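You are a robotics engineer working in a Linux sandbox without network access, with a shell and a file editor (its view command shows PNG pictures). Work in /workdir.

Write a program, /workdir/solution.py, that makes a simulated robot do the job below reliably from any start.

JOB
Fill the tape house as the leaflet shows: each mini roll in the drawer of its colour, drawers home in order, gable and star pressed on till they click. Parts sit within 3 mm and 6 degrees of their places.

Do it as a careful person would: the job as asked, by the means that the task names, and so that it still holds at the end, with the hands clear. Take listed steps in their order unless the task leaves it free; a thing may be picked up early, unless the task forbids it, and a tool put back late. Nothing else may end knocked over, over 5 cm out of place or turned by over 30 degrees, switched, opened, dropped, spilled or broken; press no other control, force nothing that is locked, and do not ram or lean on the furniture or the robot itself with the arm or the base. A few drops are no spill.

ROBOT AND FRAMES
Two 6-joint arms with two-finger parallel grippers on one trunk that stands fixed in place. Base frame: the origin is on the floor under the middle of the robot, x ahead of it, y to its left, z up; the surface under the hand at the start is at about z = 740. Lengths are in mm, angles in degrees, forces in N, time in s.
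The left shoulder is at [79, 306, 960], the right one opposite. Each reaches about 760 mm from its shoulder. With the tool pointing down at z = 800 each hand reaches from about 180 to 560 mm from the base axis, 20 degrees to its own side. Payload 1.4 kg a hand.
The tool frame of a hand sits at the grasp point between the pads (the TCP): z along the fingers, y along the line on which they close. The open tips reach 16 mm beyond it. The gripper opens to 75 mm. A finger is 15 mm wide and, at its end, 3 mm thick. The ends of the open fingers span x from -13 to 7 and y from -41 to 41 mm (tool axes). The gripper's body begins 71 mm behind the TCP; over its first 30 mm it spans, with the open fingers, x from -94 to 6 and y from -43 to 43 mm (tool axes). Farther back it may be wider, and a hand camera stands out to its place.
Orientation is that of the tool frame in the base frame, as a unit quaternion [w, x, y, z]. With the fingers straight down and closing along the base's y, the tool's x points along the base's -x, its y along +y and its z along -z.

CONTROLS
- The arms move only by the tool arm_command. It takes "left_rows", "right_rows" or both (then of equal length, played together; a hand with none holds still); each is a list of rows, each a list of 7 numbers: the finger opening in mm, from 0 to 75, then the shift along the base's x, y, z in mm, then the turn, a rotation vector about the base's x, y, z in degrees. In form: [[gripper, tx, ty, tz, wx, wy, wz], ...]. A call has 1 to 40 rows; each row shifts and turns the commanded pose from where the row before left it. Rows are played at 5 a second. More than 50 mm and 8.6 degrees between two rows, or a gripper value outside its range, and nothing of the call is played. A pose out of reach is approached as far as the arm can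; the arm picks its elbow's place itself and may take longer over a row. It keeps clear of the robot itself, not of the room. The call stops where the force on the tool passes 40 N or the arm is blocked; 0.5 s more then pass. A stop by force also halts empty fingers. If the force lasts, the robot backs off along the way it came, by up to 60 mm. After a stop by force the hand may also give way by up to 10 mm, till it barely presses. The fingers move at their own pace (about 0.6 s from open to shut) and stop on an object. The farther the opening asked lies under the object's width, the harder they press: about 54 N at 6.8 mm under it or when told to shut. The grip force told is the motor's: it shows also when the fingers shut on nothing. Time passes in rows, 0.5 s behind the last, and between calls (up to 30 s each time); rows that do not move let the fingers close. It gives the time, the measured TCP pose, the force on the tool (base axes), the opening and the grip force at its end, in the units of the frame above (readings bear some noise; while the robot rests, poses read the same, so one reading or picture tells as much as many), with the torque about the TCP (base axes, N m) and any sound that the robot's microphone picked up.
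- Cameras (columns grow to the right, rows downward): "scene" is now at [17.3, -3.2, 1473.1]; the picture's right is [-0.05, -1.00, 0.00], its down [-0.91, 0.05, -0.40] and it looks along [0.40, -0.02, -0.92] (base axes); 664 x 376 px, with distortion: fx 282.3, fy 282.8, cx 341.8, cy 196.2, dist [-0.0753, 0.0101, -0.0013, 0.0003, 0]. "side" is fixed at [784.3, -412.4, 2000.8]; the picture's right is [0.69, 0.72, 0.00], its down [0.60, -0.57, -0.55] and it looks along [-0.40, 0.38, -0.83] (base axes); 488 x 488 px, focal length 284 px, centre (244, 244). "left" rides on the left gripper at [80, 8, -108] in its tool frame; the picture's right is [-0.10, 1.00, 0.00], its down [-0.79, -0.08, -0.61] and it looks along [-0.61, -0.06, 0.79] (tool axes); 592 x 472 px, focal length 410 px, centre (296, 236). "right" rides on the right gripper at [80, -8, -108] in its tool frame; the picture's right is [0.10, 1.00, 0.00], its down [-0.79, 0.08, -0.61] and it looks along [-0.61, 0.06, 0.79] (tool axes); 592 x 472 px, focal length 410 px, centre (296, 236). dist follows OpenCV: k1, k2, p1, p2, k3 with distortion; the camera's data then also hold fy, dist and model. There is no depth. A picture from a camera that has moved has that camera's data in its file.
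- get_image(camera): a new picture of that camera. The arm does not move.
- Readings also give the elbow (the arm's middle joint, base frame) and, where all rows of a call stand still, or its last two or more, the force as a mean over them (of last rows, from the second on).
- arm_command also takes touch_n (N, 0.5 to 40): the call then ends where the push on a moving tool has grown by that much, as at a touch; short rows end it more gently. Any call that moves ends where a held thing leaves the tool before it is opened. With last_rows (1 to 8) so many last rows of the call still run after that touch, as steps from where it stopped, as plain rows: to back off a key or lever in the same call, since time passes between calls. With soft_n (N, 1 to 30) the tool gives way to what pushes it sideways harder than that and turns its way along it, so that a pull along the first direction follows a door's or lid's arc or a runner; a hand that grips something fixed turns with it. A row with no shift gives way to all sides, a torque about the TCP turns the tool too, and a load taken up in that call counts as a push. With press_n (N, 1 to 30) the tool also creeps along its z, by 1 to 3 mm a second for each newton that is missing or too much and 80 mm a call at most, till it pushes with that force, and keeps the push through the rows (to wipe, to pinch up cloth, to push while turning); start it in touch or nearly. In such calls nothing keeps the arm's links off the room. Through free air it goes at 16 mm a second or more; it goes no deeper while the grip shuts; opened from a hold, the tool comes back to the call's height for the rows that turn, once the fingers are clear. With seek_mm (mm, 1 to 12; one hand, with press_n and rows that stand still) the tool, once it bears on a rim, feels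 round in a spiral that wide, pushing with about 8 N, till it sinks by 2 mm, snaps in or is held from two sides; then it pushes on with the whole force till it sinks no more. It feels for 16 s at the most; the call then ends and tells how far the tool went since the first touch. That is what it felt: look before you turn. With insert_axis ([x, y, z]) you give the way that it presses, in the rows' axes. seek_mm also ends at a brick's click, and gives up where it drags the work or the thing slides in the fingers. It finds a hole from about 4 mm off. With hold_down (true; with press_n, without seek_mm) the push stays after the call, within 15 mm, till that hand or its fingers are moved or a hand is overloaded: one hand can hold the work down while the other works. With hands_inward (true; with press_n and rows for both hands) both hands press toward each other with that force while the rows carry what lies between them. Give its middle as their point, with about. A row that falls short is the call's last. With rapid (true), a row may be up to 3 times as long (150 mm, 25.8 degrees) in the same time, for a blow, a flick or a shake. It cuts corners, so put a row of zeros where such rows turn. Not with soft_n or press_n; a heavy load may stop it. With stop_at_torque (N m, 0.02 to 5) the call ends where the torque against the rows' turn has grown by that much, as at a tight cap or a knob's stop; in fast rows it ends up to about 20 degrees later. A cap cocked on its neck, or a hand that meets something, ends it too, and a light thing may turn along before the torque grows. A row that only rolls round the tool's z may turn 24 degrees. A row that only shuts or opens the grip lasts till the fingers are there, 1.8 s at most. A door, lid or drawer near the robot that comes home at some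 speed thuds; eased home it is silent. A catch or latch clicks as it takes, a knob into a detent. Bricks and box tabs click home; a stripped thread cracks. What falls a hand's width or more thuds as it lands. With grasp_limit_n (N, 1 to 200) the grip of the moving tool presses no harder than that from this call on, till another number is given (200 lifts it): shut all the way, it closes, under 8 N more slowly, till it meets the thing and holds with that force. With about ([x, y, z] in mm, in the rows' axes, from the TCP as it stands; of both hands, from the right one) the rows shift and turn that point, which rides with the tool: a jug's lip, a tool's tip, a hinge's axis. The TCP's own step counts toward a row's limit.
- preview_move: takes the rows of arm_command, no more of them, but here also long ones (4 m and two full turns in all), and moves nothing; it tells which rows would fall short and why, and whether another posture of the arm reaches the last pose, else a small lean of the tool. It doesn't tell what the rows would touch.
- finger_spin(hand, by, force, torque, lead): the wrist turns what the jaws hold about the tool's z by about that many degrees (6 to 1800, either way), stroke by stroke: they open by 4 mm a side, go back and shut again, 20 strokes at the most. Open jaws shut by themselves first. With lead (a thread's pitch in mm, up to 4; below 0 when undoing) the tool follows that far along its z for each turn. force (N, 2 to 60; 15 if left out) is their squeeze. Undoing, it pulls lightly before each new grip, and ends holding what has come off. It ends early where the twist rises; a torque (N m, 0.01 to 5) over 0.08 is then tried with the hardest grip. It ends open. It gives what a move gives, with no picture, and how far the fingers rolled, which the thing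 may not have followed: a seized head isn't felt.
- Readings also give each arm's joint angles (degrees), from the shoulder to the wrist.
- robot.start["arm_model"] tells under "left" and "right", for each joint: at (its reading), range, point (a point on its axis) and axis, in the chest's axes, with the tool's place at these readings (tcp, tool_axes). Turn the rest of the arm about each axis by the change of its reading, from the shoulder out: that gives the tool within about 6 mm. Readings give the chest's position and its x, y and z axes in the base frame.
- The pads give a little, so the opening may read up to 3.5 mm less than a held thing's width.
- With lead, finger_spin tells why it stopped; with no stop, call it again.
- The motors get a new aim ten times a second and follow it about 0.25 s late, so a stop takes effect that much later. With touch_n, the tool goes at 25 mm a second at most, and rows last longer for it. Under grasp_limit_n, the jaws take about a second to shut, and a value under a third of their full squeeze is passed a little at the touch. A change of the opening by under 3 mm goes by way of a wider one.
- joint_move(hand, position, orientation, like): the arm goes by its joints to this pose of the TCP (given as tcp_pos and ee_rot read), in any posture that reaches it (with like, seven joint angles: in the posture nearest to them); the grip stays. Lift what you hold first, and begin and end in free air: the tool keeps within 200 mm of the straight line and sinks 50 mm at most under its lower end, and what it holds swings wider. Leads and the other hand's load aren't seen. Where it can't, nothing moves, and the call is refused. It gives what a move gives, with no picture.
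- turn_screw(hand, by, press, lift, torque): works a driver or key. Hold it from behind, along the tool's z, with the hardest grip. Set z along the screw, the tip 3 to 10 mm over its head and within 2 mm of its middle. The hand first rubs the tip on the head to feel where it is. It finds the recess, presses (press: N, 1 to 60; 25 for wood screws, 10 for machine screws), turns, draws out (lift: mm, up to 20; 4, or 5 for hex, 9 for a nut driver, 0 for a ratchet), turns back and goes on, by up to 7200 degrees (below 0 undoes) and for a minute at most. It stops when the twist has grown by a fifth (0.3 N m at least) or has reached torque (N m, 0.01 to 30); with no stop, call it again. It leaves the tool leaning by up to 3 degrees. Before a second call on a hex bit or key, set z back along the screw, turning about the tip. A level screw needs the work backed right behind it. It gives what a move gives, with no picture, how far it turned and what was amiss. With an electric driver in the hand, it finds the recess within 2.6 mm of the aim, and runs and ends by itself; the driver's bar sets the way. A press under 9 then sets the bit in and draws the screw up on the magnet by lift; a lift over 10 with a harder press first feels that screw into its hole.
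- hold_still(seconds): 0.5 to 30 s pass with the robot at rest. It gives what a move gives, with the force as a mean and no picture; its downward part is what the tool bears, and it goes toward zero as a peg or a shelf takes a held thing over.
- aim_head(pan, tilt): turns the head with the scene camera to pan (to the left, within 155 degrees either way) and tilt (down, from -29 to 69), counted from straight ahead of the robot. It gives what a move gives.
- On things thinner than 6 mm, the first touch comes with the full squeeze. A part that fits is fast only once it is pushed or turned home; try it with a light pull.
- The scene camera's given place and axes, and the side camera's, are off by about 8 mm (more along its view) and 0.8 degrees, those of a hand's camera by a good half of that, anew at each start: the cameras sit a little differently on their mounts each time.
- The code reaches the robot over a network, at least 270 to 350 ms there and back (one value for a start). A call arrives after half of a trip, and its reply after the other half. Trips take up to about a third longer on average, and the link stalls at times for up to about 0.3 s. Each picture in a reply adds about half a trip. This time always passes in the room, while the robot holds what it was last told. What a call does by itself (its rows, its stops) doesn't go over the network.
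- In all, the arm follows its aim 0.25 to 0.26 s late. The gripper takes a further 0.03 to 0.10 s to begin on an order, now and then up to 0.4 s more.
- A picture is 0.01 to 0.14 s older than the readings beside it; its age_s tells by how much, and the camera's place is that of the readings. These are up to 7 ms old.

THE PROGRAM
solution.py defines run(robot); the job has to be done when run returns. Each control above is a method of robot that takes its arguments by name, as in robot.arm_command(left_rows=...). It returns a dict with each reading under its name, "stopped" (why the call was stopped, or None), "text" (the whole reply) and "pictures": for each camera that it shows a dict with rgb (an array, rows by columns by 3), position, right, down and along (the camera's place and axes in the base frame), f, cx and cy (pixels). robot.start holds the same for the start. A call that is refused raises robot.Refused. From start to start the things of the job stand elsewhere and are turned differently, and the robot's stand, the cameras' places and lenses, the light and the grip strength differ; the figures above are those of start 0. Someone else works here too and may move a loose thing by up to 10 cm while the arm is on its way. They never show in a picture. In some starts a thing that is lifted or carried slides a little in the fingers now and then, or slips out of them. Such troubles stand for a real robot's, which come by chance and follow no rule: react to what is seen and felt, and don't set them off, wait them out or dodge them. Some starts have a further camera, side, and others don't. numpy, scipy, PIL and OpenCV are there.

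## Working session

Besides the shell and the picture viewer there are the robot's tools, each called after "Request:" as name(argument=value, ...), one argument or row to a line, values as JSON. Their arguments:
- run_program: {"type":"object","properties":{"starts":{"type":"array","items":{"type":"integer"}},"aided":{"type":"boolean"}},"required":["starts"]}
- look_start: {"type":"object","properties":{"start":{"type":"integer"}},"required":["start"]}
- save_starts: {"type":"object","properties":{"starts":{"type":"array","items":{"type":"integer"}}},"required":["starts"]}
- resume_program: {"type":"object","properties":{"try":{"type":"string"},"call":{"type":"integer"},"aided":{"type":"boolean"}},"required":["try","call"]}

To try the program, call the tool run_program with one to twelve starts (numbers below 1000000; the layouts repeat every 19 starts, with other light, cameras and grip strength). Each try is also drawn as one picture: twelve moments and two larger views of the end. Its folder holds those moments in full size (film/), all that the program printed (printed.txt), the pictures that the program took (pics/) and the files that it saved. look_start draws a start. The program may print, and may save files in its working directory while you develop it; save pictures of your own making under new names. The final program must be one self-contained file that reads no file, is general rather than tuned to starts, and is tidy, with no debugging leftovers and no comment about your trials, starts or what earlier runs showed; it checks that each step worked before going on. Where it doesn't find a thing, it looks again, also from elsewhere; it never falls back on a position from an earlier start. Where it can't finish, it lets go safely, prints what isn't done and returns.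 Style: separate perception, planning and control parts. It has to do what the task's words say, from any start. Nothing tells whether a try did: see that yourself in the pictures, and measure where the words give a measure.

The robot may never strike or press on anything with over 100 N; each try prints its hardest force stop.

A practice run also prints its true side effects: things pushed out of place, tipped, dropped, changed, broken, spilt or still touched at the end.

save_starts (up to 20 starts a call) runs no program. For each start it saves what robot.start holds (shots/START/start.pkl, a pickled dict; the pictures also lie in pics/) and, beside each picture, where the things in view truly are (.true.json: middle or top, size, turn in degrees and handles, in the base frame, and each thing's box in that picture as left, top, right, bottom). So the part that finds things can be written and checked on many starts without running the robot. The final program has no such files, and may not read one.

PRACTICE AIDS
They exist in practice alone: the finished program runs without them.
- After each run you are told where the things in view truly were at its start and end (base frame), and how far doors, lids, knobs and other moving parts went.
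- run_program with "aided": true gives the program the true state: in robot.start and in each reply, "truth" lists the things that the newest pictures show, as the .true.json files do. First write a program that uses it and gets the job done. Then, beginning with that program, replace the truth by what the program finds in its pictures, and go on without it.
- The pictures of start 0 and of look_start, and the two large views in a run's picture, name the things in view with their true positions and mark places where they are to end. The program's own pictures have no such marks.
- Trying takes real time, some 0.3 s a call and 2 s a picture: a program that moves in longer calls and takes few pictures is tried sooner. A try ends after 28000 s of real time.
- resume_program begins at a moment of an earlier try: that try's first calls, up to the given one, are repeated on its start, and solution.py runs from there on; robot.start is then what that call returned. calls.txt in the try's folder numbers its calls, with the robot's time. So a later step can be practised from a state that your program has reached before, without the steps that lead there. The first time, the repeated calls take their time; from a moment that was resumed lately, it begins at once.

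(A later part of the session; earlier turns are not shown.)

View /workdir/v/a.png

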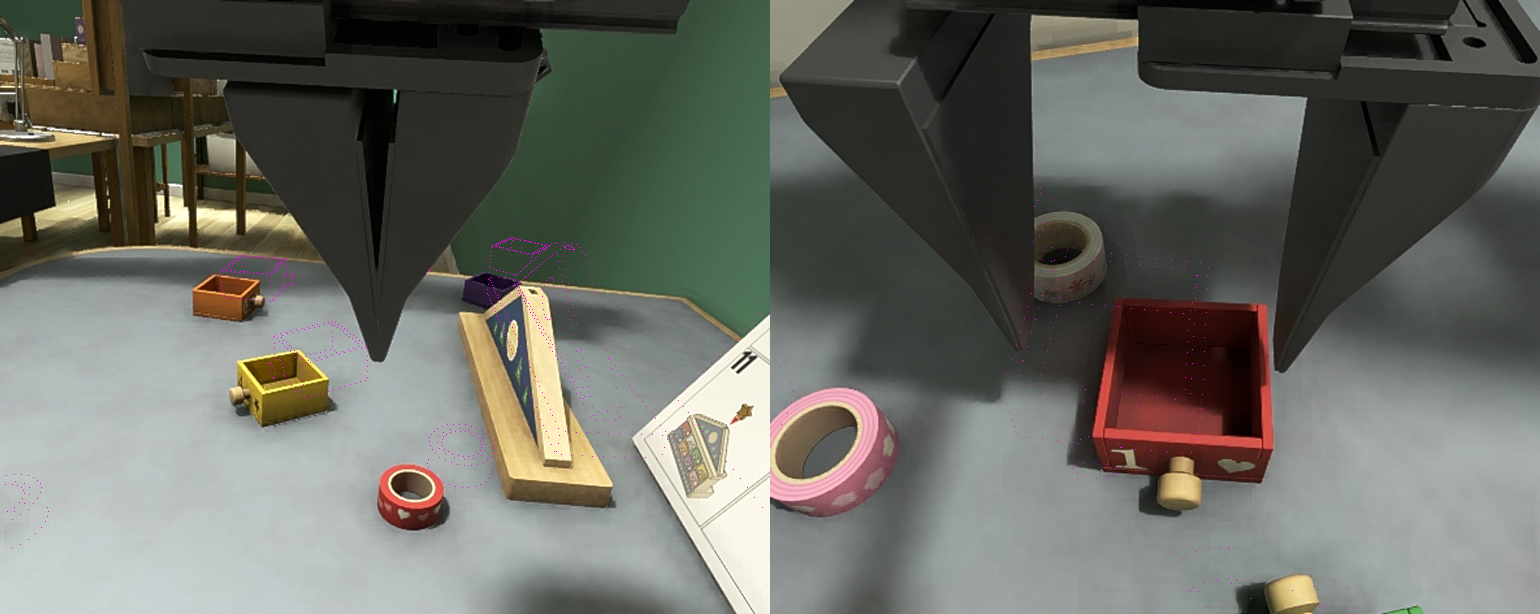

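```bash
cd /workdir/dev; cat > h3.py <<'E'
from replay import *
np.set_printoptions(precision=1,suppress=True,linewidth=200)
def setup(G):
    pl=G['Arm'].play
    def play(s,aims,*a,**k):
        t=G['R'].t;n=G['R'].n;r=pl(s,aims,*a,**k)
        if G['R'].n in (31,108,27,15): print(G['R'].n,len(aims),[len(list(G['R'].E[i+1][1].values())[0]) for i in range(n,G['R'].n)],G['R'].t-t,'\n',aims[-7:],'\n',s.joints,r['text'][:200])
        return r
    G['Arm'].play=play
G=replay(sys.argv[1],quiet=True,setup=setup)
E
python3 h3.py ../runs/011_start0 2>&1 | grep -v -e File -e '\^' | head -70; cat ../runs/011_start0/calls.txt | sed -n '30,36p;107,112p' | cut -c1-150
```

```text
15 7 [7] 3.799999999999997 
 [[-16.4  37.6  76.   66.8  91.3  24.8]
 [-15.1  40.   71.7  63.9  93.   20.9]
 [-14.2  42.3  68.   60.2  93.9  16.6]
 [-13.7  44.4  65.   55.9  94.1  11.9]
 [-13.4  46.5  62.2  51.1  92.2   7.1]
 [-14.3  48.9  59.5  46.2  90.4   2.3]
 [-14.4  50.2  58.   43.8  89.2  -0. ]] 
 [-14.1  49.3  58.8  44.2  89.8   0.6] t: 29.4
left_tcp_pos: [389.6, 121.1, 895.2]
left_ee_rot: [-0.01, 0.477, 0.879, 0.001]
left_ft_force: [-3.0, 2.7, -0.1]
left_wrist_torque: [0.0, -0.02, 0.05]
left_gripper_width: 0.0
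left_grip_force: 40
27 6 [6] 4.100000000000001 
 [[-12.2  34.2  67.7  63.7  82.2 -24.2]
 [ -9.6  37.1  66.8  58.2  83.6 -18.1]
 [ -6.8  40.   65.8  52.7  84.8 -12.1]
 [ -3.8  43.   64.5  47.6  86.8  -6.2]
 [ -0.7  46.3  62.7  43.   89.3  -0.6]
 [  0.9  48.1  61.5  41.   90.8   2.2]] 
 [ 0.5 47.5 61.5 42.1 90.2  1.8] t: 53.0
left_tcp_pos: [603.7, 294.0, 883.8]
left_ee_rot: [0.25, -0.011, 0.968, -0.003]
left_ft_force: [-9.8, -0.1, -0.6]
left_wrist_torque: [-0.03, 0.03, -0.06]
left_gripper_width: 0.0
left_grip_force
31 9 [9] 4.700000000000003 
 [[ 37.2  22.6  81.8  69.1  86.  -18.6]
 [ 35.   27.2  78.4  64.9  83.1 -26.2]
 [ 32.4  32.4  73.8  62.   79.3 -33.9]
 [ 29.7  38.7  67.2  61.   74.9 -41.6]
 [ 26.9  46.5  57.3  63.6  69.9 -49.3]
 [ 24.1  57.8  40.3  70.2  64.7 -57.1]
 [ 22.7  68.2  22.   78.9  62.1 -61.1]] 
 [ 22.8  67.5  23.3  79.   62.6 -60.7] t: 63.6
left_tcp_pos: [604.7, 293.2, 884.3]
left_ee_rot: [0.251, -0.011, 0.968, -0.004]
left_ft_force: [-5.4, 1.6, -0.1]
left_wrist_torque: [0.01, 0.06, -0.06]
left_gripper_width: 0.0
left_grip_force:
108 31 [31] 8.099999999999994 
 [[-12.3  64.2  50.4  69.   89.3  58. ]
 [-14.   66.2  46.7  70.7  89.3  63.4]
 [-15.5  68.3  42.6  72.6  89.3  68.9]
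 [-17.1  70.7  38.2  74.7  89.2  74.4]
 [-18.6  73.4  32.9  77.3  89.2  80. ]
 [-20.   77.1  25.6  80.9  89.2  85.7]
 [-20.7  79.9  20.2  83.6  89.2  88.5]] 
 [-20.5  80.1  22.1  83.1  89.6  87.9] t: 196.9
left_tcp_pos: [236.5, 336.7, 1009.0]
left_ee_rot: [-0.007, -0.115, 0.993, 0.006]
left_ft_force: [-0.2, 0.5, 0.0]
left_wrist_torque: [0.02, -0.04, 0.04]
left_gripper_width: 67.7
left_grip_forc
uns/011_start0/solution.py", line 1870, in settle
    watch(arm, *things)
    try: _watch(arm,*things)
    raise Trouble(f"the {thing} does not show where it should")
sol.Trouble: the red drawer does not show where it should

calls 109 t 196.9 cpu 25
30 59.2 s get_image
31 63.6 s arm_command
32 64.0 s get_image
33 69.2 s arm_command
34 69.5 s get_image
35 74.2 s arm_command
36 76.7 s arm_command
107 189.2 s get_image
108 196.9 s arm_command
109 197.3 s get_image
```

```bash
cd /workdir/dev; cat > h4.py <<'E'
from replay import entries
from lib import *
import sys
np.set_printoptions(precision=2)
for run in sys.argv[1:]:
    E=entries(run);ch={h:Chain(s,np.array([0,0,960.])) for h,s in(('left',1),('right',-1))};last=E[0][2];D={'left':[],'right':[]};pend=None
    for n,(name,kw,r) in enumerate(E):
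        if name=='get_image':
            h=kw['camera'];p=r['pictures'][h];C=pose(p['position'],np.array([p['right'],p['down'],p['along']]).T)
            q=ch[h].sharpen(np.delete(last[h+'_joint angles'],2),last[h+'_tcp_pos']);D[h].append(ch[h].solve(C@inverse(ch[h].mount))-q)
        else: last=r
    for h in D:
        if D[h]: print(run[-14:],h,len(D[h]),np.median(D[h],0),np.percentile(np.abs(D[h]),85,axis=0))
print([repr(x) for x in p['right']],p['position'].tolist())
E
python3 h4.py ../runs/011_start{0,12,16,18}
```

```text
uns/011_start0 left 13 [-0.02  0.09 -0.19  0.16  0.04  0.  ] [0.07 0.13 0.26 0.21 0.08 0.08]
uns/011_start0 right 34 [ 0.03 -0.04  0.09 -0.07 -0.02  0.05] [0.07 0.1  0.24 0.15 0.08 0.07]
ns/011_start12 left 14 [ 0.12  0.25  0.05 -0.26  0.01  0.07] [0.14 0.43 0.38 0.32 0.06 0.11]
ns/011_start12 right 15 [-0.04 -0.06  0.17 -0.08  0.    0.05] [0.09 0.15 0.23 0.13 0.05 0.09]
ns/011_start16 left 17 [-0.03  0.11 -0.19  0.08  0.01 -0.05] [0.11 0.17 0.35 0.16 0.07 0.09]
ns/011_start16 right 19 [ 0.01 -0.1   0.24 -0.09 -0.01 -0.02] [0.07 0.2  0.33 0.15 0.06 0.1 ]
ns/011_start18 left 26 [ 0.05  0.02 -0.04  0.02  0.06  0.11] [0.09 0.09 0.13 0.09 0.1  0.13]
ns/011_start18 right 25 [ 0.01  0.03 -0.04 -0.06 -0.02  0.01] [0.04 0.12 0.15 0.09 0.06 0.05]
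['np.float64(0.5973)', 'np.float64(-0.8005)', 'np.float64(0.0491)'] [399.8, 63.8, 906.9]
```

```bash
cd /workdir/dev; cat > h5.py <<'E'
from replay import entries
from lib import *
np.set_printoptions(precision=2)
for run in sorted(glob.glob('../runs/011*')+glob.glob('../runs/009*'))[:9]:
    r=entries(run)[0][2];o=[]
    for h,s in(('left',1),('right',-1)):
        ch=Chain(s,np.round(r['chest position']));p=r['pictures'][h];C=pose(p['position'],np.array([p['right'],p['down'],p['along']]).T)
        q=ch.sharpen(np.delete(r[h+'_joint angles'],2),r[h+'_tcp_pos']);o.append(to_step(inverse(ch.tool(q)@ch.mount)@C))
    print(run[-8:],*o,r['chest position'])
E
python3 h5.py
```

```text
9_start0 [-0.05  0.47  0.11 -0.01  0.04  0.  ] [ 0.16 -0.28 -0.23  0.03 -0.    0.06] [0.1, 0.1, 960.1]
9_start1 [-0.47  0.01 -0.1  -0.07 -0.07  0.07] [ 0.14  0.06  0.29 -0.06 -0.15  0.03] [0.2, 0.1, 960.2]
9_start2 [ 0.08 -0.46 -0.51 -0.02 -0.04  0.11] [-0.27 -0.2   0.07  0.01 -0.07  0.09] [-0.1, -0.0, 959.9]
9_start3 [ 0.25  0.4  -0.01 -0.03  0.11 -0.07] [-0.23 -0.63 -0.16 -0.11  0.07 -0.04] [-0.1, -0.1, 960.1]
9_start4 [ 0.29 -0.04 -0.42 -0.01  0.03  0.01] [-0.42 -0.2  -0.03 -0.12 -0.02  0.03] [-0.0, -0.0, 960.0]
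9_start5 [-0.39 -0.08 -0.44 -0.09 -0.    0.01] [ 0.1   0.16  0.36 -0.12 -0.06  0.02] [0.1, 0.0, 960.0]
9_start6 [-0.52  0.28 -0.2   0.08 -0.06  0.08] [ 0.69 -0.31  0.27  0.06 -0.04  0.02] [-0.0, -0.0, 960.1]
9_start7 [-0.32  0.49 -0.05  0.06 -0.03  0.06] [ 0.43 -0.46  0.2   0.08 -0.01  0.11] [0.1, -0.1, 960.1]
9_start8 [-0.57 -0.18 -0.44 -0.   -0.06  0.  ] [-0.07  0.33  0.49 -0.06 -0.16  0.06] [0.1, 0.1, 960.1]
```

```bash
cd /workdir/dev
python3 - <<'E'
from ed import *
sub('30','JOINT_LOW = np.array([-148.0, -88.0, 17.0,','JOINT_LOW = np.array([-148.0, -88.0, 24.0,')
sub('20','''    sections = [box((back, 7), (0, side * thickness), [z]) for z, back, thickness in profile]
''','''    sections = [box((back, 7), (0, side * thickness), [z]) for z, back, thickness in profile]
    pad = box((-8, 7), (0, side * 3.2), [16])
''','''    return Shape([np.vstack(sections[:3]), np.vstack(sections[2:])], lines=lines)''',
'''    return Shape([np.vstack(sections[:3]), np.vstack(sections[2:])], lines=lines,
                 bulk=[np.vstack([pad, *sections[1:3]]), np.vstack(sections[2:])])''')
sub('40','''class Picture:
''','''def camera_of(data):
    return pose(data["position"], np.array([data["right"], data["down"], data["along"]]).T)


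class Picture:
''')
cut('70','    DRAG = np.array','    def take(','''    DRAG = np.array([0.23, 0.19, 0.42, 0.34, 0.46, 0.41]) + ArmModel.BACKLASH
    DRAG_BY_LOAD = np.array([0.0, 0.07, 0.0, 0.0, 0.0, 0.0])
    SAG = np.array([0.0, 0.0, 0.14, 0.06, 0.0, 0.0])
    SCATTER = np.array([0.09, 0.2, 0.3, 0.24, 0.14, 0.13])

    def __init__(self, robot, name, world):
        super().__init__(name, np.round(robot.start["chest position"]), world.estimate)
        self.robot, self.world = robot, world
        self.take(robot.start)
        self.aim = self.joints
        self.tool_from_camera = inverse(camera_of(robot.start["pictures"][name])) @ self.chain.tool(self.joints)
        self.grip = MAX_OPENING
        self.load = self.grasp = None
        world.arms.append(self)

''')
cut('70','    def drag(self','    def follow(','''    def paced(self, tools, speed):
        """The joint angles along a path of tool poses, one for each row, eased in and out."""
        joints = self.solve(tools)
        if np.isnan(joints).any():
            raise NoWay("a pose is out of reach")
        ways = np.linalg.norm(np.diff(tools[:, :3, 3], axis=0), axis=1)
        turns = np.linalg.norm(turn_vector(tools[1:, :3, :3] @ tools[:-1, :3, :3].swapaxes(1, 2)), axis=1)
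        swings = np.abs(np.diff(joints, axis=0)).max(axis=1)
        progress = np.r_[0.0, np.cumsum(np.maximum(ways, 5.5 * np.maximum(turns, swings)) + 1e-6)]
        ease = 2 + (speed > 100)
        rows = np.arange(math.ceil(5 * progress[-1] / speed) + ease - 1)
        steps = np.minimum(np.minimum(rows + 1, len(rows) - rows), ease)
        marks = np.cumsum(steps) / steps.sum() * progress[-1]
        return np.stack([np.interp(marks, progress, column) for column in joints.T], axis=1)

    @property
    def angles(self):
        """The joints' readings without their backlash."""
        return self.joints - self.BACKLASH * self.heading

    def led(self, path):
        """The aims that draw the joints along a path. A joint with no way to go keeps its aim."""
        aims, last = [self.aim], self.angles
        for joints, load in zip(path, self.chain.loads(path)):
            moving = np.abs(joints - last) > 0.03
            lead = (self.DRAG + self.DRAG_BY_LOAD * np.abs(load)) * np.sign(joints - last) - self.SAG
            aims.append(np.where(moving, joints + lead, aims[-1]))
            last = np.where(moving, joints, last)
        return np.array(aims[1:])

    def nudge(self, goal, spot, lever):
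        """A small correction by as few joints as will do, as each one that moves comes to rest a little off.

        What counts is the place of a spot in the tool's frame, and the turn at a lever's length.
        """
        centred = step_map(pose(-carry(self.pose, spot)))
        weights = np.repeat([1.0, np.radians(lever)], 3)
        rates = weights[:, None] * (centred @ self.chain.twists(self.frames(self.joints)))
        miss = weights * (centred @ step_map(self.pose) @ to_step(inverse(self.pose) @ goal))
        options = []
        for chosen in itertools.product((0, 1), repeat=6):
            step = np.linalg.lstsq(rates * chosen, miss, rcond=0.02)[0]
            scatter = (rates * chosen * self.SCATTER) ** 2
            options.append((((rates @ step - miss) ** 2).sum() + scatter.sum() + 0.02 * step @ step, step))
        step = min(options[1:], key=lambda option: option[0])[1]
        self.play(self.led(self.angles + np.outer((0.5, 1.0, 1.0), step)))

''')
sub('70','''        return Picture(self.robot.get_image(camera=self.name)["pictures"][self.name])
''','''        data = self.robot.get_image(camera=self.name)["pictures"][self.name]
        joints = self.chain.solve(camera_of(data) @ self.tool_from_camera)
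        self.read(np.where(np.isnan(joints), self.joints, joints), self.opening)
        return Picture(data)
''')
E
grep -n "solids\.\|\.bulk" src/6*.py src/7*.py | cut -c1-170
```

```text
src/60_routes.py:34:        corners = carry(place, box(*shape.bulk.bounds.T))
src/60_routes.py:40:            gaps = shape.bulk.distance(carry(inverse(place), near[row, column])) - radii[column]
src/60_routes.py:168:                    shown[shown > 0] *= ~thing.shape.bulk.hides(carry(back, TABLE_SPOTS[shown > 0]), eye)
src/64_moves.py:125:    rim = carry(spots, prism([*circle(thing.shape.bulk.radius, 12), (0, 0)], 2, [8.0]))
src/64_moves.py:135:    length = gap(thing.pose, goal) + thing.shape.bulk.radius * np.radians(abs(wrap(yaw_of(goal) - yaw_of(thing.pose))))
src/64_moves.py:203:HOOK_POINTS = np.vstack([finger.solids.surface(1.5) for finger in FINGERS.values()])
```

```bash
cd /workdir/dev; python3 - <<'E'
from ed import *
sub('64','finger.solids.surface(1.5)','finger.bulk.surface(1.5)')
cut('75','def watch(','def reach(','''def watch(arm, *things):
    """Takes a picture in which the things have to show, and a second one if they do not."""
    for _ in range(2):
        arm.look()
        unseen = [thing for thing in things if thing.sighting is None]
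        if not unseen:
            return
    unseen[0].missed += 1
    raise Trouble(f"the {unseen[0]} does not show where it should")


def settle(arm, goal, things, tolerance, tries=3, lever=15.0):
    """Looks and corrects till the tool is at a goal, which is a function of the estimate."""
    planned = goal()
    for left in range(tries, -1, -1):
        watch(arm, *things)
        if misfit(planned, goal()) > 25:
            raise Trouble(f"the {things[0]} has moved")
        spot = arm.load.place if arm.load else shift(z=10.0)
        miss = misfit(arm.pose @ spot, goal() @ spot, lever)
        if miss < tolerance or not left:
            return miss
        if miss > 6.0:
            arm.straight(goal(), speed=30.0)
        else:
            arm.nudge(goal(), spot[:3, 3], lever)


''')
sub('75','''    return np.linalg.norm(step[:3]) + lever * np.radians(np.linalg.norm(step[3:]))''',
'''    return np.linalg.norm(np.r_[step[:3], lever * np.radians(step[3:])])''',
'''    settle(arm, lambda: tool(0.0), [drawer, roll], 1.0)
    release(arm, arm.opening + 12.0)
''','''    settle(arm, lambda: tool(0.0), [drawer, roll], 1.2, tries=5, lever=5.0)
    release(arm, arm.opening + 12.0)
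''')
sub('66','27.0 - carry(grasp.seat','28.0 - carry(grasp.seat')
cut('85','    def fill(',None,'''    def fetch(self, thing):
        """Draws a small part nearer, by its hollow, till it can be taken."""
        world = self.world
        for _ in range(8):
            if graspable(world, thing):
                return
            move = plan_slide(world, thing, list(hooks(world, thing)), lambda places: remoteness(world, places),
                              10.0, hooked=True)
            self.slide(thing, required(move, f"get at the {thing}"))
        raise Trouble(f"the {thing} does not come within reach")

    def fill(self, colour):
        world, roll, drawer = self.world, self.kit[ROLL, colour], self.kit[DRAWER, colour]
        if roll.bearer is drawer:
            return
        self.clear_work_zone(but=drawer)
        self.fetch(roll)
        for _ in range(6):
            ready = plan_stowing(world, self.house, drawer)[0] < 60
            move = ready and plan_drop(world, roll, drawer)
            if move:
                goal = inverse(drawer.pose) @ move.goal
                pick(move.arm, roll, move.grasp)
                return drop_in(move.arm, drawer, goal)
            if ready and self.in_work_zone(drawer):
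                self.clear(roll)
            else:
                self.present(drawer)
        raise Trouble(f"the {roll} and its drawer do not come together")

    def present(self, drawer):
        self.fetch(drawer)
        move = plan_station(self.world, self.house, drawer)
        if move:
            carry_out(drawer, move)
        else:
            self.clear(drawer)

    def stow(self, colour):
        world, drawer, cubby = self.world, self.kit[DRAWER, colour], CUBBIES[colour]
        if drawer.bearer is not self.house:
            self.fill(colour)
            for _ in range(3):
                if plan_stowing(world, self.house, drawer)[0] > 60:
                    self.present(drawer)
            _, arm, side = plan_stowing(world, self.house, drawer)
            pick(required(arm, f"put the {drawer} in"), drawer, STOWING_GRASP)
            enter(arm, self.house, cubby, side)
        arm = min(world.arms, key=lambda one: gap(one.pose, drawer.pose))
        push_home(arm, self.house, drawer, cubby)

    def recover(self):
        """Empties the hands and finds what is missed, so that any step can begin."""
        for arm in self.world.arms:
            if arm.load and arm.opening < arm.grasp.width - 6.0:
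                lose(arm)
            if arm.load:
                set_down(arm, required(plan_setting_down(self.world, arm), f"set the {arm.load} down"))
        for thing in self.kit.values():
            if thing.missed and not thing.bearer and thing.shape is not LEAFLET:
                find(self.world, thing)

    def persist(self, step, *arguments):
        for left in range(TRIES, -1, -1):
            try:
                self.recover()
                return step(*arguments)
            except Trouble:
                if not left:
                    raise


TRIES = 8
''')
sub('85','''        for thing in self.world.things:
            if thing.shape in SMALL and not thing.bearer and thing is not but:
                if room_among([self.work_zone()], skin_of([thing], np.eye(4))[None])[0] < 0:
                    self.clear(thing)
''','''        for thing in self.world.things:
            if thing.shape in SMALL and not thing.bearer and thing is not but and self.in_work_zone(thing):
                self.clear(thing)
''','''    def clear(self''','''    def in_work_zone(self, thing):
        return room_among([self.work_zone()], skin_of([thing], np.eye(4))[None])[0] < 0

    def clear(self''')
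sub('66','def plan_stowing(world, house, drawer, place):','def plan_stowing(world, house, drawer):','taking a drawer from a place into','taking a drawer into',
'takeable(world, arm, place, [STOWING_GRASP]','takeable(world, arm, drawer.pose, [STOWING_GRASP]',
'def plan_drop(world, roll, drawer, place):','def plan_drop(world, roll, drawer):','over a drawer at some place, with','over a drawer, with',
'''    moves = []
    for arm in world.arms:
        space = Space(world, arm, ignore=[roll, drawer])''','''    moves, place = [], drawer.pose
    for arm in world.arms:
        space = Space(world, arm, ignore=[roll, drawer])''',
'''def insertion_cost(''','''def plan_setting_down(world, arm):
    """A free place for what an arm holds, or None."""
    goals, costs = free_places(world, arm.load, [])
    space = Space(world, arm, ignore=world.family(arm.load))
    costs += landing_costs(space, goals @ inverse(arm.load.place), [arm.grasp] * len(goals))
    return goals[costs.argmin()] if np.isfinite(costs).any() else None


def insertion_cost(''')
sub('75','''def rise(''','''def lose(arm):
    """Notes that the load has slipped from the fingers."""
    arm.load.put_on_table(arm.load.pose, sliding(30.0, 30.0))
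    arm.load.missed, arm.load = 1, None


def rise(''')
sub('75','''        if depth() < stages[-1][0] - 5.5:
''','''        if depth() < stages[-1][0] - 5.5:
            arm.straight(shift(-12.0) @ tool(ENTRY[0]), speed=25.0)
''')
E
cat > e9.py <<'E'
def main(robot):
    trace('carry_out','slide','pick','set_down','drop_in','enter','push_home','clasp','release','Job.fill','Job.stow','find','lose')
    W=World();L,R=[Arm(robot,h,W) for h in('left','right')]
    J=Job(W);dump(W,'world.pkl');J.persist(J.bring_house)
    for c in COLOURS[:NC]: J.persist(J.stow,c)
NC=8
TRIES=2
E
cat >> rec.py <<'E'
_nudge=Arm.nudge
def nudge(s,goal,spot,lever):
    e=lambda:(carry(s.pose,spot)-carry(goal,spot));a=s.aim;b=e();_nudge(s,goal,spot,lever);note('   nudge',b,'->',e(),'J',[k+1 for k in range(6) if abs(s.aim-a)[k]>1e-6])
Arm.nudge=nudge
E
time python3 mock.py e9.py
```

```text
L0/0 cpu32 carry11 slide1 stow8 !!0  []
L1/0 cpu28 carry11 slide2 stow8 !!0  []
L2/0 cpu34 carry32 slide2 stow3 !!3 TROUBLE the yellow drawer does not come within reach 
L3/0 cpu28 carry10 slide2 stow8 !!0  []
L4/0 cpu2 carry0 slide0 stow0 !!3 TROUBLE there is no way to bring the house within reach 
L5/0 cpu9 carry8 slide2 stow0 !!3 TROUBLE the right arm finds no clear way 
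L6/0 cpu11 carry6 slide2 stow1 !!3 TROUBLE the left arm finds no clear way 
L7/0 cpu16 carry7 slide1 stow8 !!0  []
L8/0 cpu24 carry29 slide2 stow1 !!3 TROUBLE the white roll does not come within reach 
L9/0 cpu16 carry7 slide1 stow6 !!3 TROUBLE there is no way to get at the purple drawer 
L10/0 cpu28 carry12 slide2 stow8 !!0  []
L11/0 cpu11 carry22 slide1 stow0 !!3 TROUBLE the red roll and its drawer do not come together 
L12/0 cpu25 carry10 slide3 stow8 !!0  []
L13/0 cpu8 carry4 slide2 stow1 !!3 TROUBLE there is no way to get at the white drawer 
L14/0 cpu26 carry13 slide1 stow8 !!3 TROUBLE the right arm finds no clear way 
L15/0 cpu14 carry8 slide2 stow3 !!3 TROUBLE there is no way to get at the yellow roll 
L16/0 cpu12 carry10 slide1 stow3 !!3 TROUBLE the left arm finds no clear way 
L17/0 cpu16 carry8 slide2 stow5 !!3 TROUBLE there is no way to get at the orange drawer 
L18/0 cpu18 carry8 slide1 stow8 !!0  []
real	3m6.217s
user	5m54.002s
sys	0m2.270s
```

```bash
cd /workdir/dev; sed 's/NC=8/NC=3/' e9.py > e11.py; sh mk.sh e11.py; (for L in 2 4 5 6 8 9 11 13 15 16 17; do python3 mock.py e9.py $L -v > /tmp/m$L.txt 2>&1; done &)
```

```text
(no output)
```

Request:
run_program(
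  starts=[0,3,7,10],
  aided=true,
)

```text
start 0: the program ran to its end; ended at 349 s after 188 calls; force stops 0; side effects: house drawer red is still touched; house drawer red does not stay where it was left; house roll red does not stay where it was left; picture: runs/013_start0/film.png
truly, at the start (base frame, mm): plywood house middle [416.0, -197.0, 787.0], turned -172.0 degrees; little drawer middle [561.0, -436.0, 753.0], turned 163.0 degrees; mini roll middle [573.0, 64.0, 747.0], turned -144.0 degrees; little drawer middle [443.0, -83.0, 753.0], turned 162.0 degrees; mini roll middle [592.0, -512.0, 747.0], turned -65.0 degrees; little drawer middle [550.0, -354.0, 753.0], turned -2.0 degrees; mini roll middle [357.0, -62.0, 747.0], turned -58.0 degrees; little drawer middle [479.0, 152.0, 753.0], turned -55.0 degrees; mini roll middle [359.0, 8.0, 747.0], turned -136.0 degrees; little drawer middle [377.0, -381.0, 753.0], turned 93.0 degrees; mini roll middle [668.0, -73.0, 747.0], turned -14.0 degrees; little drawer middle [404.0, 308.0, 753.0], turned 84.0 degrees; mini roll middle [553.0, 388.0, 747.0], turned -67.0 degrees; little drawer middle [677.0, 403.0, 753.0], turned 53.0 degrees; mini roll middle [318.0, -548.0, 747.0], turned -20.0 degrees; little drawer middle [461.0, -329.0, 753.0], turned -165.0 degrees
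truly, at the end (base frame, mm): plywood house middle [467.0, 13.0, 787.0], turned -92.0 degrees; little drawer middle [316.0, 217.0, 973.0], turned 39.0 degrees; mini roll middle [313.0, 224.0, 969.0], turned -32.0 degrees; little drawer middle [283.0, -329.0, 753.0], turned -1.0 degrees; mini roll middle [592.0, -512.0, 747.0], turned -65.0 degrees; little drawer middle [550.0, -354.0, 753.0], turned -2.0 degrees; mini roll middle [360.0, -175.0, 747.0], turned -59.0 degrees; little drawer middle [482.0, 248.0, 753.0], turned -91.0 degrees; mini roll middle [285.0, -174.0, 747.0], turned -135.0 degrees; little drawer middle [377.0, -381.0, 753.0], turned 93.0 degrees; mini roll middle [668.0, -73.0, 747.0], turned -14.0 degrees; little drawer middle [404.0, 308.0, 753.0], turned 84.0 degrees; mini roll middle [553.0, 388.0, 747.0], turned -67.0 degrees; little drawer middle [677.0, 403.0, 753.0], turned 53.0 degrees; mini roll middle [318.0, -548.0, 747.0], turned -20.0 degrees; little drawer middle [461.0, -329.0, 753.0], turned -165.0 degrees
<run_path>.Trouble: the red drawer cannot be found
calls 188 t 348.5 cpu 46

start 3: the program ran to its end; ended at 305 s after 157 calls; force stops 0; side effects: none; picture: runs/013_start3/film.png
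truly, at the start (base frame, mm): plywood house middle [440.0, 14.0, 787.0], turned 0.0 degrees; little drawer middle [598.0, -319.0, 753.0], turned 40.0 degrees; mini roll middle [475.0, 264.0, 747.0], turned 91.0 degrees; little drawer middle [526.0, 401.0, 753.0], turned 1.0 degrees; mini roll middle [447.0, -563.0, 747.0], turned -155.0 degrees; little drawer middle [385.0, -387.0, 753.0], turned -95.0 degrees; mini roll middle [647.0, 120.0, 747.0], turned -176.0 degrees; little drawer middle [307.0, 119.0, 753.0], turned 31.0 degrees; mini roll middle [415.0, 128.0, 747.0], turned -56.0 degrees; little drawer middle [574.0, -487.0, 753.0], turned 49.0 degrees; mini roll middle [623.0, -84.0, 747.0], turned -158.0 degrees; little drawer middle [753.0, 184.0, 753.0], turned -86.0 degrees; mini roll middle [534.0, 228.0, 747.0], turned 27.0 degrees; little drawer middle [270.0, 358.0, 753.0], turned -51.0 degrees; mini roll middle [694.0, -363.0, 747.0], turned -4.0 degrees; little drawer middle [329.0, -239.0, 753.0], turned -83.0 degrees
truly, at the end (base frame, mm): plywood house middle [482.0, 21.0, 787.0], turned -89.0 degrees; little drawer middle [742.0, 466.0, 763.0], turned 19.0 degrees; mini roll middle [736.0, 460.0, 757.0], turned -157.0 degrees; little drawer middle [526.0, 401.0, 753.0], turned 1.0 degrees; mini roll middle [447.0, -563.0, 747.0], turned -155.0 degrees; little drawer middle [385.0, -387.0, 753.0], turned -95.0 degrees; mini roll middle [647.0, 120.0, 747.0], turned -176.0 degrees; little drawer middle [301.0, 241.0, 753.0], turned -31.0 degrees; mini roll middle [396.0, 186.0, 747.0], turned -61.0 degrees; little drawer middle [574.0, -487.0, 753.0], turned 49.0 degrees; mini roll middle [623.0, -84.0, 747.0], turned -158.0 degrees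; little drawer middle [753.0, 184.0, 753.0], turned -86.0 degrees; mini roll middle [534.0, 228.0, 747.0], turned 27.0 degrees; little drawer middle [270.0, 358.0, 753.0], turned -51.0 degrees; mini roll middle [694.0, -363.0, 747.0], turned -4.0 degrees; little drawer middle [329.0, -239.0, 753.0], turned -83.0 degrees
<run_path>.Trouble: the red drawer cannot be found
calls 157 t 304.5 cpu 41

start 7: the program ran to its end; ended at 240 s after 141 calls; force stops 0; side effects: none; picture: runs/013_start7/film.png
truly, at the start (base frame, mm): plywood house middle [533.0, -153.0, 787.0], turned -84.0 degrees; little drawer middle [641.0, -261.0, 753.0], turned 118.0 degrees; mini roll middle [535.0, 258.0, 747.0], turned 63.0 degrees; little drawer middle [551.0, 130.0, 753.0], turned 103.0 degrees; mini roll middle [377.0, -318.0, 747.0], turned 55.0 degrees; little drawer middle [334.0, -493.0, 753.0], turned -38.0 degrees; mini roll middle [371.0, 38.0, 747.0], turned 158.0 degrees; little drawer middle [365.0, -135.0, 753.0], turned -59.0 degrees; mini roll middle [614.0, 282.0, 747.0], turned 86.0 degrees; little drawer middle [664.0, -458.0, 753.0], turned 21.0 degrees; mini roll middle [431.0, -544.0, 747.0], turned -130.0 degrees; little drawer middle [440.0, 211.0, 753.0], turned -103.0 degrees; mini roll middle [396.0, 325.0, 747.0], turned 61.0 degrees; little drawer middle [642.0, -168.0, 753.0], turned 39.0 degrees; mini roll middle [479.0, -651.0, 747.0], turned 174.0 degrees; little drawer middle [562.0, -434.0, 753.0], turned -107.0 degrees
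truly, at the end (base frame, mm): plywood house middle [478.0, 13.0, 787.0], turned -91.0 degrees; little drawer middle [327.0, 15.0, 753.0], turned -91.0 degrees; mini roll middle [535.0, 258.0, 747.0], turned 63.0 degrees; little drawer middle [349.0, 246.0, 753.0], turned 0.0 degrees; mini roll middle [377.0, -318.0, 747.0], turned 55.0 degrees; little drawer middle [334.0, -493.0, 753.0], turned -38.0 degrees; little drawer middle [376.0, -194.0, 753.0], turned -90.0 degrees; mini roll middle [614.0, 282.0, 747.0], turned 86.0 degrees; little drawer middle [664.0, -458.0, 753.0], turned 21.0 degrees; mini roll middle [431.0, -544.0, 747.0], turned -130.0 degrees; little drawer middle [440.0, 211.0, 753.0], turned -103.0 degrees; mini roll middle [396.0, 325.0, 747.0], turned 61.0 degrees; little drawer middle [642.0, -168.0, 753.0], turned 39.0 degrees; mini roll middle [479.0, -651.0, 747.0], turned 174.0 degrees; little drawer middle [562.0, -434.0, 753.0], turned -107.0 degrees; mini roll middle [412.0, -408.0, 747.0], turned 121.0 degrees
<run_path>.Trouble: the fingers did not close on the red roll as they should
calls 141 t 239.8 cpu 25

start 10: the program ran to its end; ended at 204 s after 102 calls; force stops 0; side effects: none; picture: runs/013_start10/film.png
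truly, at the start (base frame, mm): plywood house middle [384.0, 7.0, 787.0], turned 97.0 degrees; little drawer middle [517.0, -106.0, 753.0], turned -99.0 degrees; mini roll middle [406.0, 275.0, 747.0], turned 115.0 degrees; little drawer middle [440.0, 431.0, 753.0], turned -175.0 degrees; mini roll middle [479.0, -313.0, 747.0], turned 139.0 degrees; little drawer middle [585.0, -269.0, 753.0], turned 97.0 degrees; mini roll middle [629.0, 322.0, 747.0], turned -79.0 degrees; little drawer middle [677.0, 126.0, 753.0], turned -115.0 degrees; mini roll middle [532.0, 135.0, 747.0], turned 154.0 degrees; little drawer middle [659.0, -385.0, 753.0], turned 22.0 degrees; mini roll middle [688.0, -145.0, 747.0], turned -11.0 degrees; little drawer middle [509.0, 242.0, 753.0], turned -33.0 degrees; mini roll middle [499.0, 542.0, 747.0], turned 149.0 degrees; little drawer middle [526.0, 362.0, 753.0], turned -179.0 degrees; mini roll middle [653.0, 14.0, 747.0], turned 146.0 degrees; little drawer middle [386.0, -233.0, 753.0], turned -47.0 degrees
truly, at the end (base frame, mm): plywood house middle [483.0, 8.0, 787.0], turned -136.0 degrees; little drawer middle [555.0, -173.0, 753.0], turned -90.0 degrees; mini roll middle [406.0, 275.0, 747.0], turned 115.0 degrees; little drawer middle [440.0, 431.0, 753.0], turned -175.0 degrees; mini roll middle [479.0, -313.0, 747.0], turned 139.0 degrees; little drawer middle [585.0, -269.0, 753.0], turned 97.0 degrees; mini roll middle [629.0, 322.0, 747.0], turned -79.0 degrees; little drawer middle [677.0, 126.0, 753.0], turned -115.0 degrees; mini roll middle [559.0, 197.0, 747.0], turned 154.0 degrees; little drawer middle [659.0, -385.0, 753.0], turned 22.0 degrees; mini roll middle [688.0, -145.0, 747.0], turned -11.0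 degrees; little drawer middle [509.0, 242.0, 753.0], turned -33.0 degrees; mini roll middle [499.0, 542.0, 747.0], turned 149.0 degrees; little drawer middle [526.0, 362.0, 753.0], turned -179.0 degrees; mini roll middle [653.0, 14.0, 747.0], turned 146.0 degrees; gable middle [702.0, 369.0, 786.0], turned -90.0 degrees
<run_path>.Trouble: the yellow drawer cannot be found
calls 102 t 203.4 cpu 39
```

```bash
cd /workdir/runs; for s in 0 3; do echo == $s; awk '/stow red/{f=1} f' 013_start$s/notes.txt | grep -v -e '^  ' | cut -c1-150 | tail -n +1 | awk '/pick . *[a-z]* red roll/{g=1} g' | head -60; done; echo == 7; grep -v '^  ' 013_start7/notes.txt | tail -32 | cut -c1-150;  echo == 10; grep -v '^  ' 013_start10/notes.txt | tail -22 | cut -c1-150
```

```text
== 0
[102 187] pick left red roll Grasp(w35 tilt30)
[105 197]    see red roll 0.65/1.00 m0
[106 199]    str err [ 0.   1.3 -0.8  0.   0.2  0.1] w54.8
[107 199]    see red roll 0.66/1.00 m0
[108 201]    nudge [ 0.5  1.6 -1.3] -> [-0.6 -1.3 -2.4] J [5, 6]
[109 201]    see red roll 0.70/1.00 m0
[109 201] clasp left red roll Grasp(w35 tilt30)
[111 206]    str err [-0.9  0.3 -3.1  0.2  0.5 -0. ] w33.8
[112 206]    see red roll 0.65/0.96 m0 [-0.1  0.  -0.5  0.5  0.   0. ]
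[112 206] drop_in left red drawer
[114 211]    see red drawer 0.63/0.82 m0 red roll 0.63/0.93 m0 [-0.2  0.2 -0.2  0.5  0.1 -0. ]
[115 213]    nudge [-0.7  5.3 -0.9] -> [-2.6  3.9 -2.1] J [1, 4]
[116 213]    see red drawer 0.66/0.84 m0 red roll 0.64/0.93 m0 [-0.2  0.3 -0.1  0.7  0.1 -0. ]
[117 215]    nudge [-2.5  4.1 -2.2] -> [-1.9  0.8 -1.3] J [4, 5]
[118 215]    see red drawer 0.63/0.86 m0 red roll 0.66/0.92 m0 [-0.2  0.3 -0.   0.8  0.2  0. ]
[119 218]    str err [-0.2  0.6 -0.6  0.2  0.3  0.1] w33.3
[120 218]    see red drawer 0.64/0.66 m0 red roll 0.67/0.85 m0 [-0.2  0.3 -0.   0.8  0.3  0. ]
[121 220]    nudge [-0.7  0.9 -1. ] -> [ 0.1 -0.2 -0.8] J [1, 5, 6]
[122 220]    see red drawer 0.67/0.66 m0 red roll 0.64/0.88 m0 [-0.2  0.3 -0.   0.9  0.3  0. ]
[122 220] release left 45.3
[124 228]    str err [-0.1 -0.1 -0.7 -0.1  0.1 -0. ] w35.5
[126 228] !! the red drawer does not show where it should
[126 228]    see red drawer None m3 red roll None m2 [0. 0. 0. 0. 0. 0.]
[126 228] find red drawer
[154 282] !! the red drawer cannot be found
[154 282] find orange drawer
[156 286] find purple drawer
[160 292] find red drawer
[188 348] !! the red drawer cannot be found
[188 348] Traceback (most recent call last):
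<run_path>.Trouble: the red drawer cannot be found

== 3
[82 152] pick left red roll Grasp(w35 tilt0)
[85 161]    see red roll 0.63/1.00 m0
[86 164]    str err [ 0.5  0.4  0.5  0.1 -0.3  0.1] w55.7
[87 164]    see red roll 0.64/1.00 m0
[87 164] clasp left red roll Grasp(w35 tilt0)
[89 168]    str err [-1.2 -0.  -0.4  0.1  0.4 -0. ] w33.4
[90 168]    see red roll 0.60/0.93 m0 [ 0.1 -0.   0.3 -0.7  0.1  0. ]
[90 168] drop_in left red drawer
[92 172]    see red drawer 0.62/0.70 m0 red roll 0.63/0.93 m0 [ 0.1 -0.2  0.6 -0.8  0.1 -0. ]
[93 175]    str err [-0.4  0.3 -0.4  0.1 -0.1  0.2] w33.4
[94 175]    see red drawer 0.62/0.67 m0 red roll 0.60/0.93 m0 [ 0.  -0.2  0.7 -0.8  0.1 -0. ]
[94 175] release left 45.4
[96 183]    str err [-0.4  0.1  0.1  0.1  0.1  0. ] w34.6
[98 183] !! the red drawer does not show where it should
[98 183]    see red drawer None m3 red roll None m2 [0. 0. 0. 0. 0. 0.]
[98 183] find red drawer
[127 240] !! the red drawer cannot be found
[127 240] find red drawer
[157 304] !! the red drawer cannot be found
[157 304] Traceback (most recent call last):
<run_path>.Trouble: the red drawer cannot be found

== 7
[109 195]    see red roll 0.60/1.00 m0
[110 197]    str err [ 6.3 -9.  28.9 -2.7  2.1 -3.4] w55.6
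[111 197]    see red roll 0.61/1.00 m0
[112 199]    str err [ 3.7 -8.6 26.8 -2.6  2.7 -3.4] w55.6
[113 199]    see red roll 0.62/1.00 m0
[114 200]    str err [-2.7 -7.8 44.  -2.4  4.4 -3.6] w55.6
[115 200]    see red roll 0.59/1.00 m0
[116 202]    str err [-4.5 -8.4 44.9 -2.3  4.6 -3.2] w55.6
[117 202]    see red roll 0.62/1.00 m0
[117 202] clasp left red roll Grasp(w35 tilt0)
[119 207] !! the fingers did not close on the red roll as they should
[119 207] find orange roll
[124 215] find blue drawer
[126 220] stow red
[126 220] fill red
[126 220] pick left red roll Grasp(w35 tilt0)
[129 226]    see red roll 0.61/1.00 m0
[130 228]    str err [ 2.  -9.  36.4 -2.6  2.6 -5.5] w55.4
[131 228]    see red roll 0.60/1.00 m0
[132 229]    str err [-1.4 -8.3 34.8 -2.6  3.4 -6. ] w55.4
[133 229]    see red roll 0.60/1.00 m0
[134 231]    str err [-4.4 -7.6 35.8 -2.6  4.  -6.8] w55.4
[135 231]    see red roll 0.61/1.00 m0
[136 233]    str err [-6.8 -7.7 58.8 -2.8  4.6 -7.3] w55.4
[137 233]    see red roll 0.61/1.00 m0
[138 234]    str err [-6.7 -7.6 66.1 -3.   4.2 -8.2] w55.4
[139 234]    see red roll 0.63/1.00 m0
[139 234] clasp left red roll Grasp(w35 tilt0)
[141 240] !! the fingers did not close on the red roll as they should
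[141 240] Traceback (most recent call last):
<run_path>.Trouble: the fingers did not close on the red roll as they should

== 10
[97 192]    see house 0.64/0.63 m0
[98 194]    str err [-1.4 -0.7 -2.9 -0.1  0.1  0. ] w74.9
[100 194] !! the house does not show where it should
[100 194]    see house None m3
[100 194] find yellow drawer
[100 194] !! the right arm finds no clear way
[100 194] !! the right arm finds no clear way
[100 194] !! the right arm finds no clear way
[100 194] !! the right arm finds no clear way
[100 194] !! the right arm finds no clear way
[100 194] !! the right arm finds no clear way
[100 194] !! the right arm finds no clear way
[100 194] !! the right arm finds no clear way
[102 203] !! the right arm finds no clear way
[102 203] !! the right arm finds no clear way
[102 203] !! the right arm finds no clear way
[102 203] !! the right arm finds no clear way
[102 203] !! the right arm finds no clear way
[102 203] !! the yellow drawer cannot be found
[102 203] Traceback (most recent call last):
<run_path>.Trouble: the yellow drawer cannot be found
```

```bash
cd /workdir/dev; SC=2.2 CROP='(120,470,100,400)' python3 sh1.py ../runs/013_start3 94 97 2>&1 | tail -2; cat > tx.py <<'E'
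from replay import entries
import sys
E=entries(sys.argv[1])
for n in map(int,sys.argv[2:]):
    name,kw,r=E[n];h=[k for k in kw if k.endswith('rows')]
    print('--',n,name,{k:(len(v) if k in h else v) for k,v in kw.items()},'|'.join(l for l in r['text'].split('\n') if not l.startswith(('chest','head','truth','right_' if h and h[0][0]=='l' else 'left_')))[:700])
E
python3 tx.py ../runs/013_start7 106 107 108 110; sed -n '/^\[9[0-9] /,/^\[109 /p' ../runs/013_start7/notes.txt | cut -c1-150
```

```text
94 [('roll', 'red', np.float64(0.6), 0), ('roll', 'orange', None, 0), ('roll', 'yellow', None, 0), ('house', None, None, 0), ('drawer', 'red', np.float64(0.62), 0)]
97 [('roll', 'red', None, np.int64(1)), ('roll', 'orange', None, 0), ('roll', 'yellow', None, 0), ('house', None, np.float64(0.62), 0), ("gable's rest", None, None, 0), ('leaflet', None, None, 0), ('drawer', 'red', None, np.int64(1))]
-- 106 arm_command {'left_rows': 14} t: 193.4|left_tcp_pos: [540.0, 246.5, 808.4]|left_ee_rot: [-0.017, 0.373, 0.928, -0.021]|left_ft_force: [-3.4, 1.0, 1.4]|left_wrist_torque: [-0.07, -0.07, 0.05]|left_gripper_width: 55.6|left_grip_force: 0.0|left_joint angles: [8.7, 78.4, 0.0, 17.5, 86.5, 88.1, -35.1]|left_elbow: [337.6, 254.4, 1011.8]|left hand out of reach, approached as far as the arm can: row 13 (row 13: joint 4 at its end (1 is at the shoulder); short by 8.0 mm and 1.0 degrees)|left joints allow a turn about the tool's z of: [80.0, 0.0]
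-- 107 get_image {'camera': 'left'} taken
-- 108 arm_command {'left_rows': 27} t: 195.2|left_tcp_pos: [539.5, 246.7, 811.1]|left_ee_rot: [-0.017, 0.373, 0.928, -0.021]|left_ft_force: [-2.3, 0.3, 1.0]|left_wrist_torque: [-0.06, -0.07, 0.04]|left_gripper_width: 55.6|left_grip_force: 0.1|left_joint angles: [8.7, 78.6, 0.0, 16.5, 87.3, 88.2, -35.1]|left_elbow: [332.7, 257.3, 1012.3]|left hand out of reach, approached as far as the arm can: row 1 (row 1: joint 4 at its end (1 is at the shoulder); short by 36.0 mm and 0.0 degrees)|left joints allow a turn about the tool's z of: [80.0, 0.0]
-- 110 arm_command {'left_rows': 27} t: 196.9|left_tcp_pos: [539.0, 246.6, 812.7]|left_ee_rot: [-0.018, 0.373, 0.928, -0.02]|left_ft_force: [-0.4, 0.4, -0.6]|left_wrist_torque: [-0.02, -0.06, 0.02]|left_gripper_width: 55.6|left_grip_force: 0.0|left_joint angles: [8.7, 78.7, 0.0, 15.8, 87.9, 88.2, -35.1]|left_elbow: [332.7, 257.3, 1012.3]|left hand out of reach, approached as far as the arm can: row 1 (row 1: joint 4 at its end (1 is at the shoulder); short by 26.0 mm and 2.0 degrees)|left joints allow a turn about the tool's z of: [80.0, 0.0]
[91 162]    see red drawer 0.52/1.00 m0
[92 164]    str err [-1.5  1.  -2.4  0.1  0.8  0.1] w74.6
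[93 164]    see red drawer 0.48/1.00 m0
[94 166]    nudge [-2.6  1.  -2.1] -> [-4.5 -1.6 -4.8] J [4, 5]
[95 166]    see red drawer 0.50/1.00 m0
[95 166] clasp right red drawer Grasp(w60 tilt47)
[97 170]    str err [ 1.4 -0.2  0.7  0.  -0.1 -0.1] w59.7
[98 170]    see red drawer 0.66/1.00 m0 [-0.   0.2  0.5 -0.9  0.1 -0. ]
[98 170] set_down right
[100 179]    see red drawer 0.68/1.00 m0 [-0.  -0.   0.5 -1.1  0.2 -0.1]
[101 181]    str err [ 1.2 -0.5 -0.1 -0.2  0.1  0.1] w59.7
[101 181] release right 75.0
[103 184]    str err [ 1.6 -0.5  0.2 -0.1 -0.2  0.1] w75.1
[104 184]    see red drawer 0.70/1.00 m0
[104 184] pick left red roll Grasp(w35 tilt0)
[107 193]    see red roll 0.64/1.00 m0
[108 195]    str err [ 5.8 -8.7 26.8 -2.7  2.2 -3.4] w55.6
[109 195]    see red roll 0.60/1.00 m0
```

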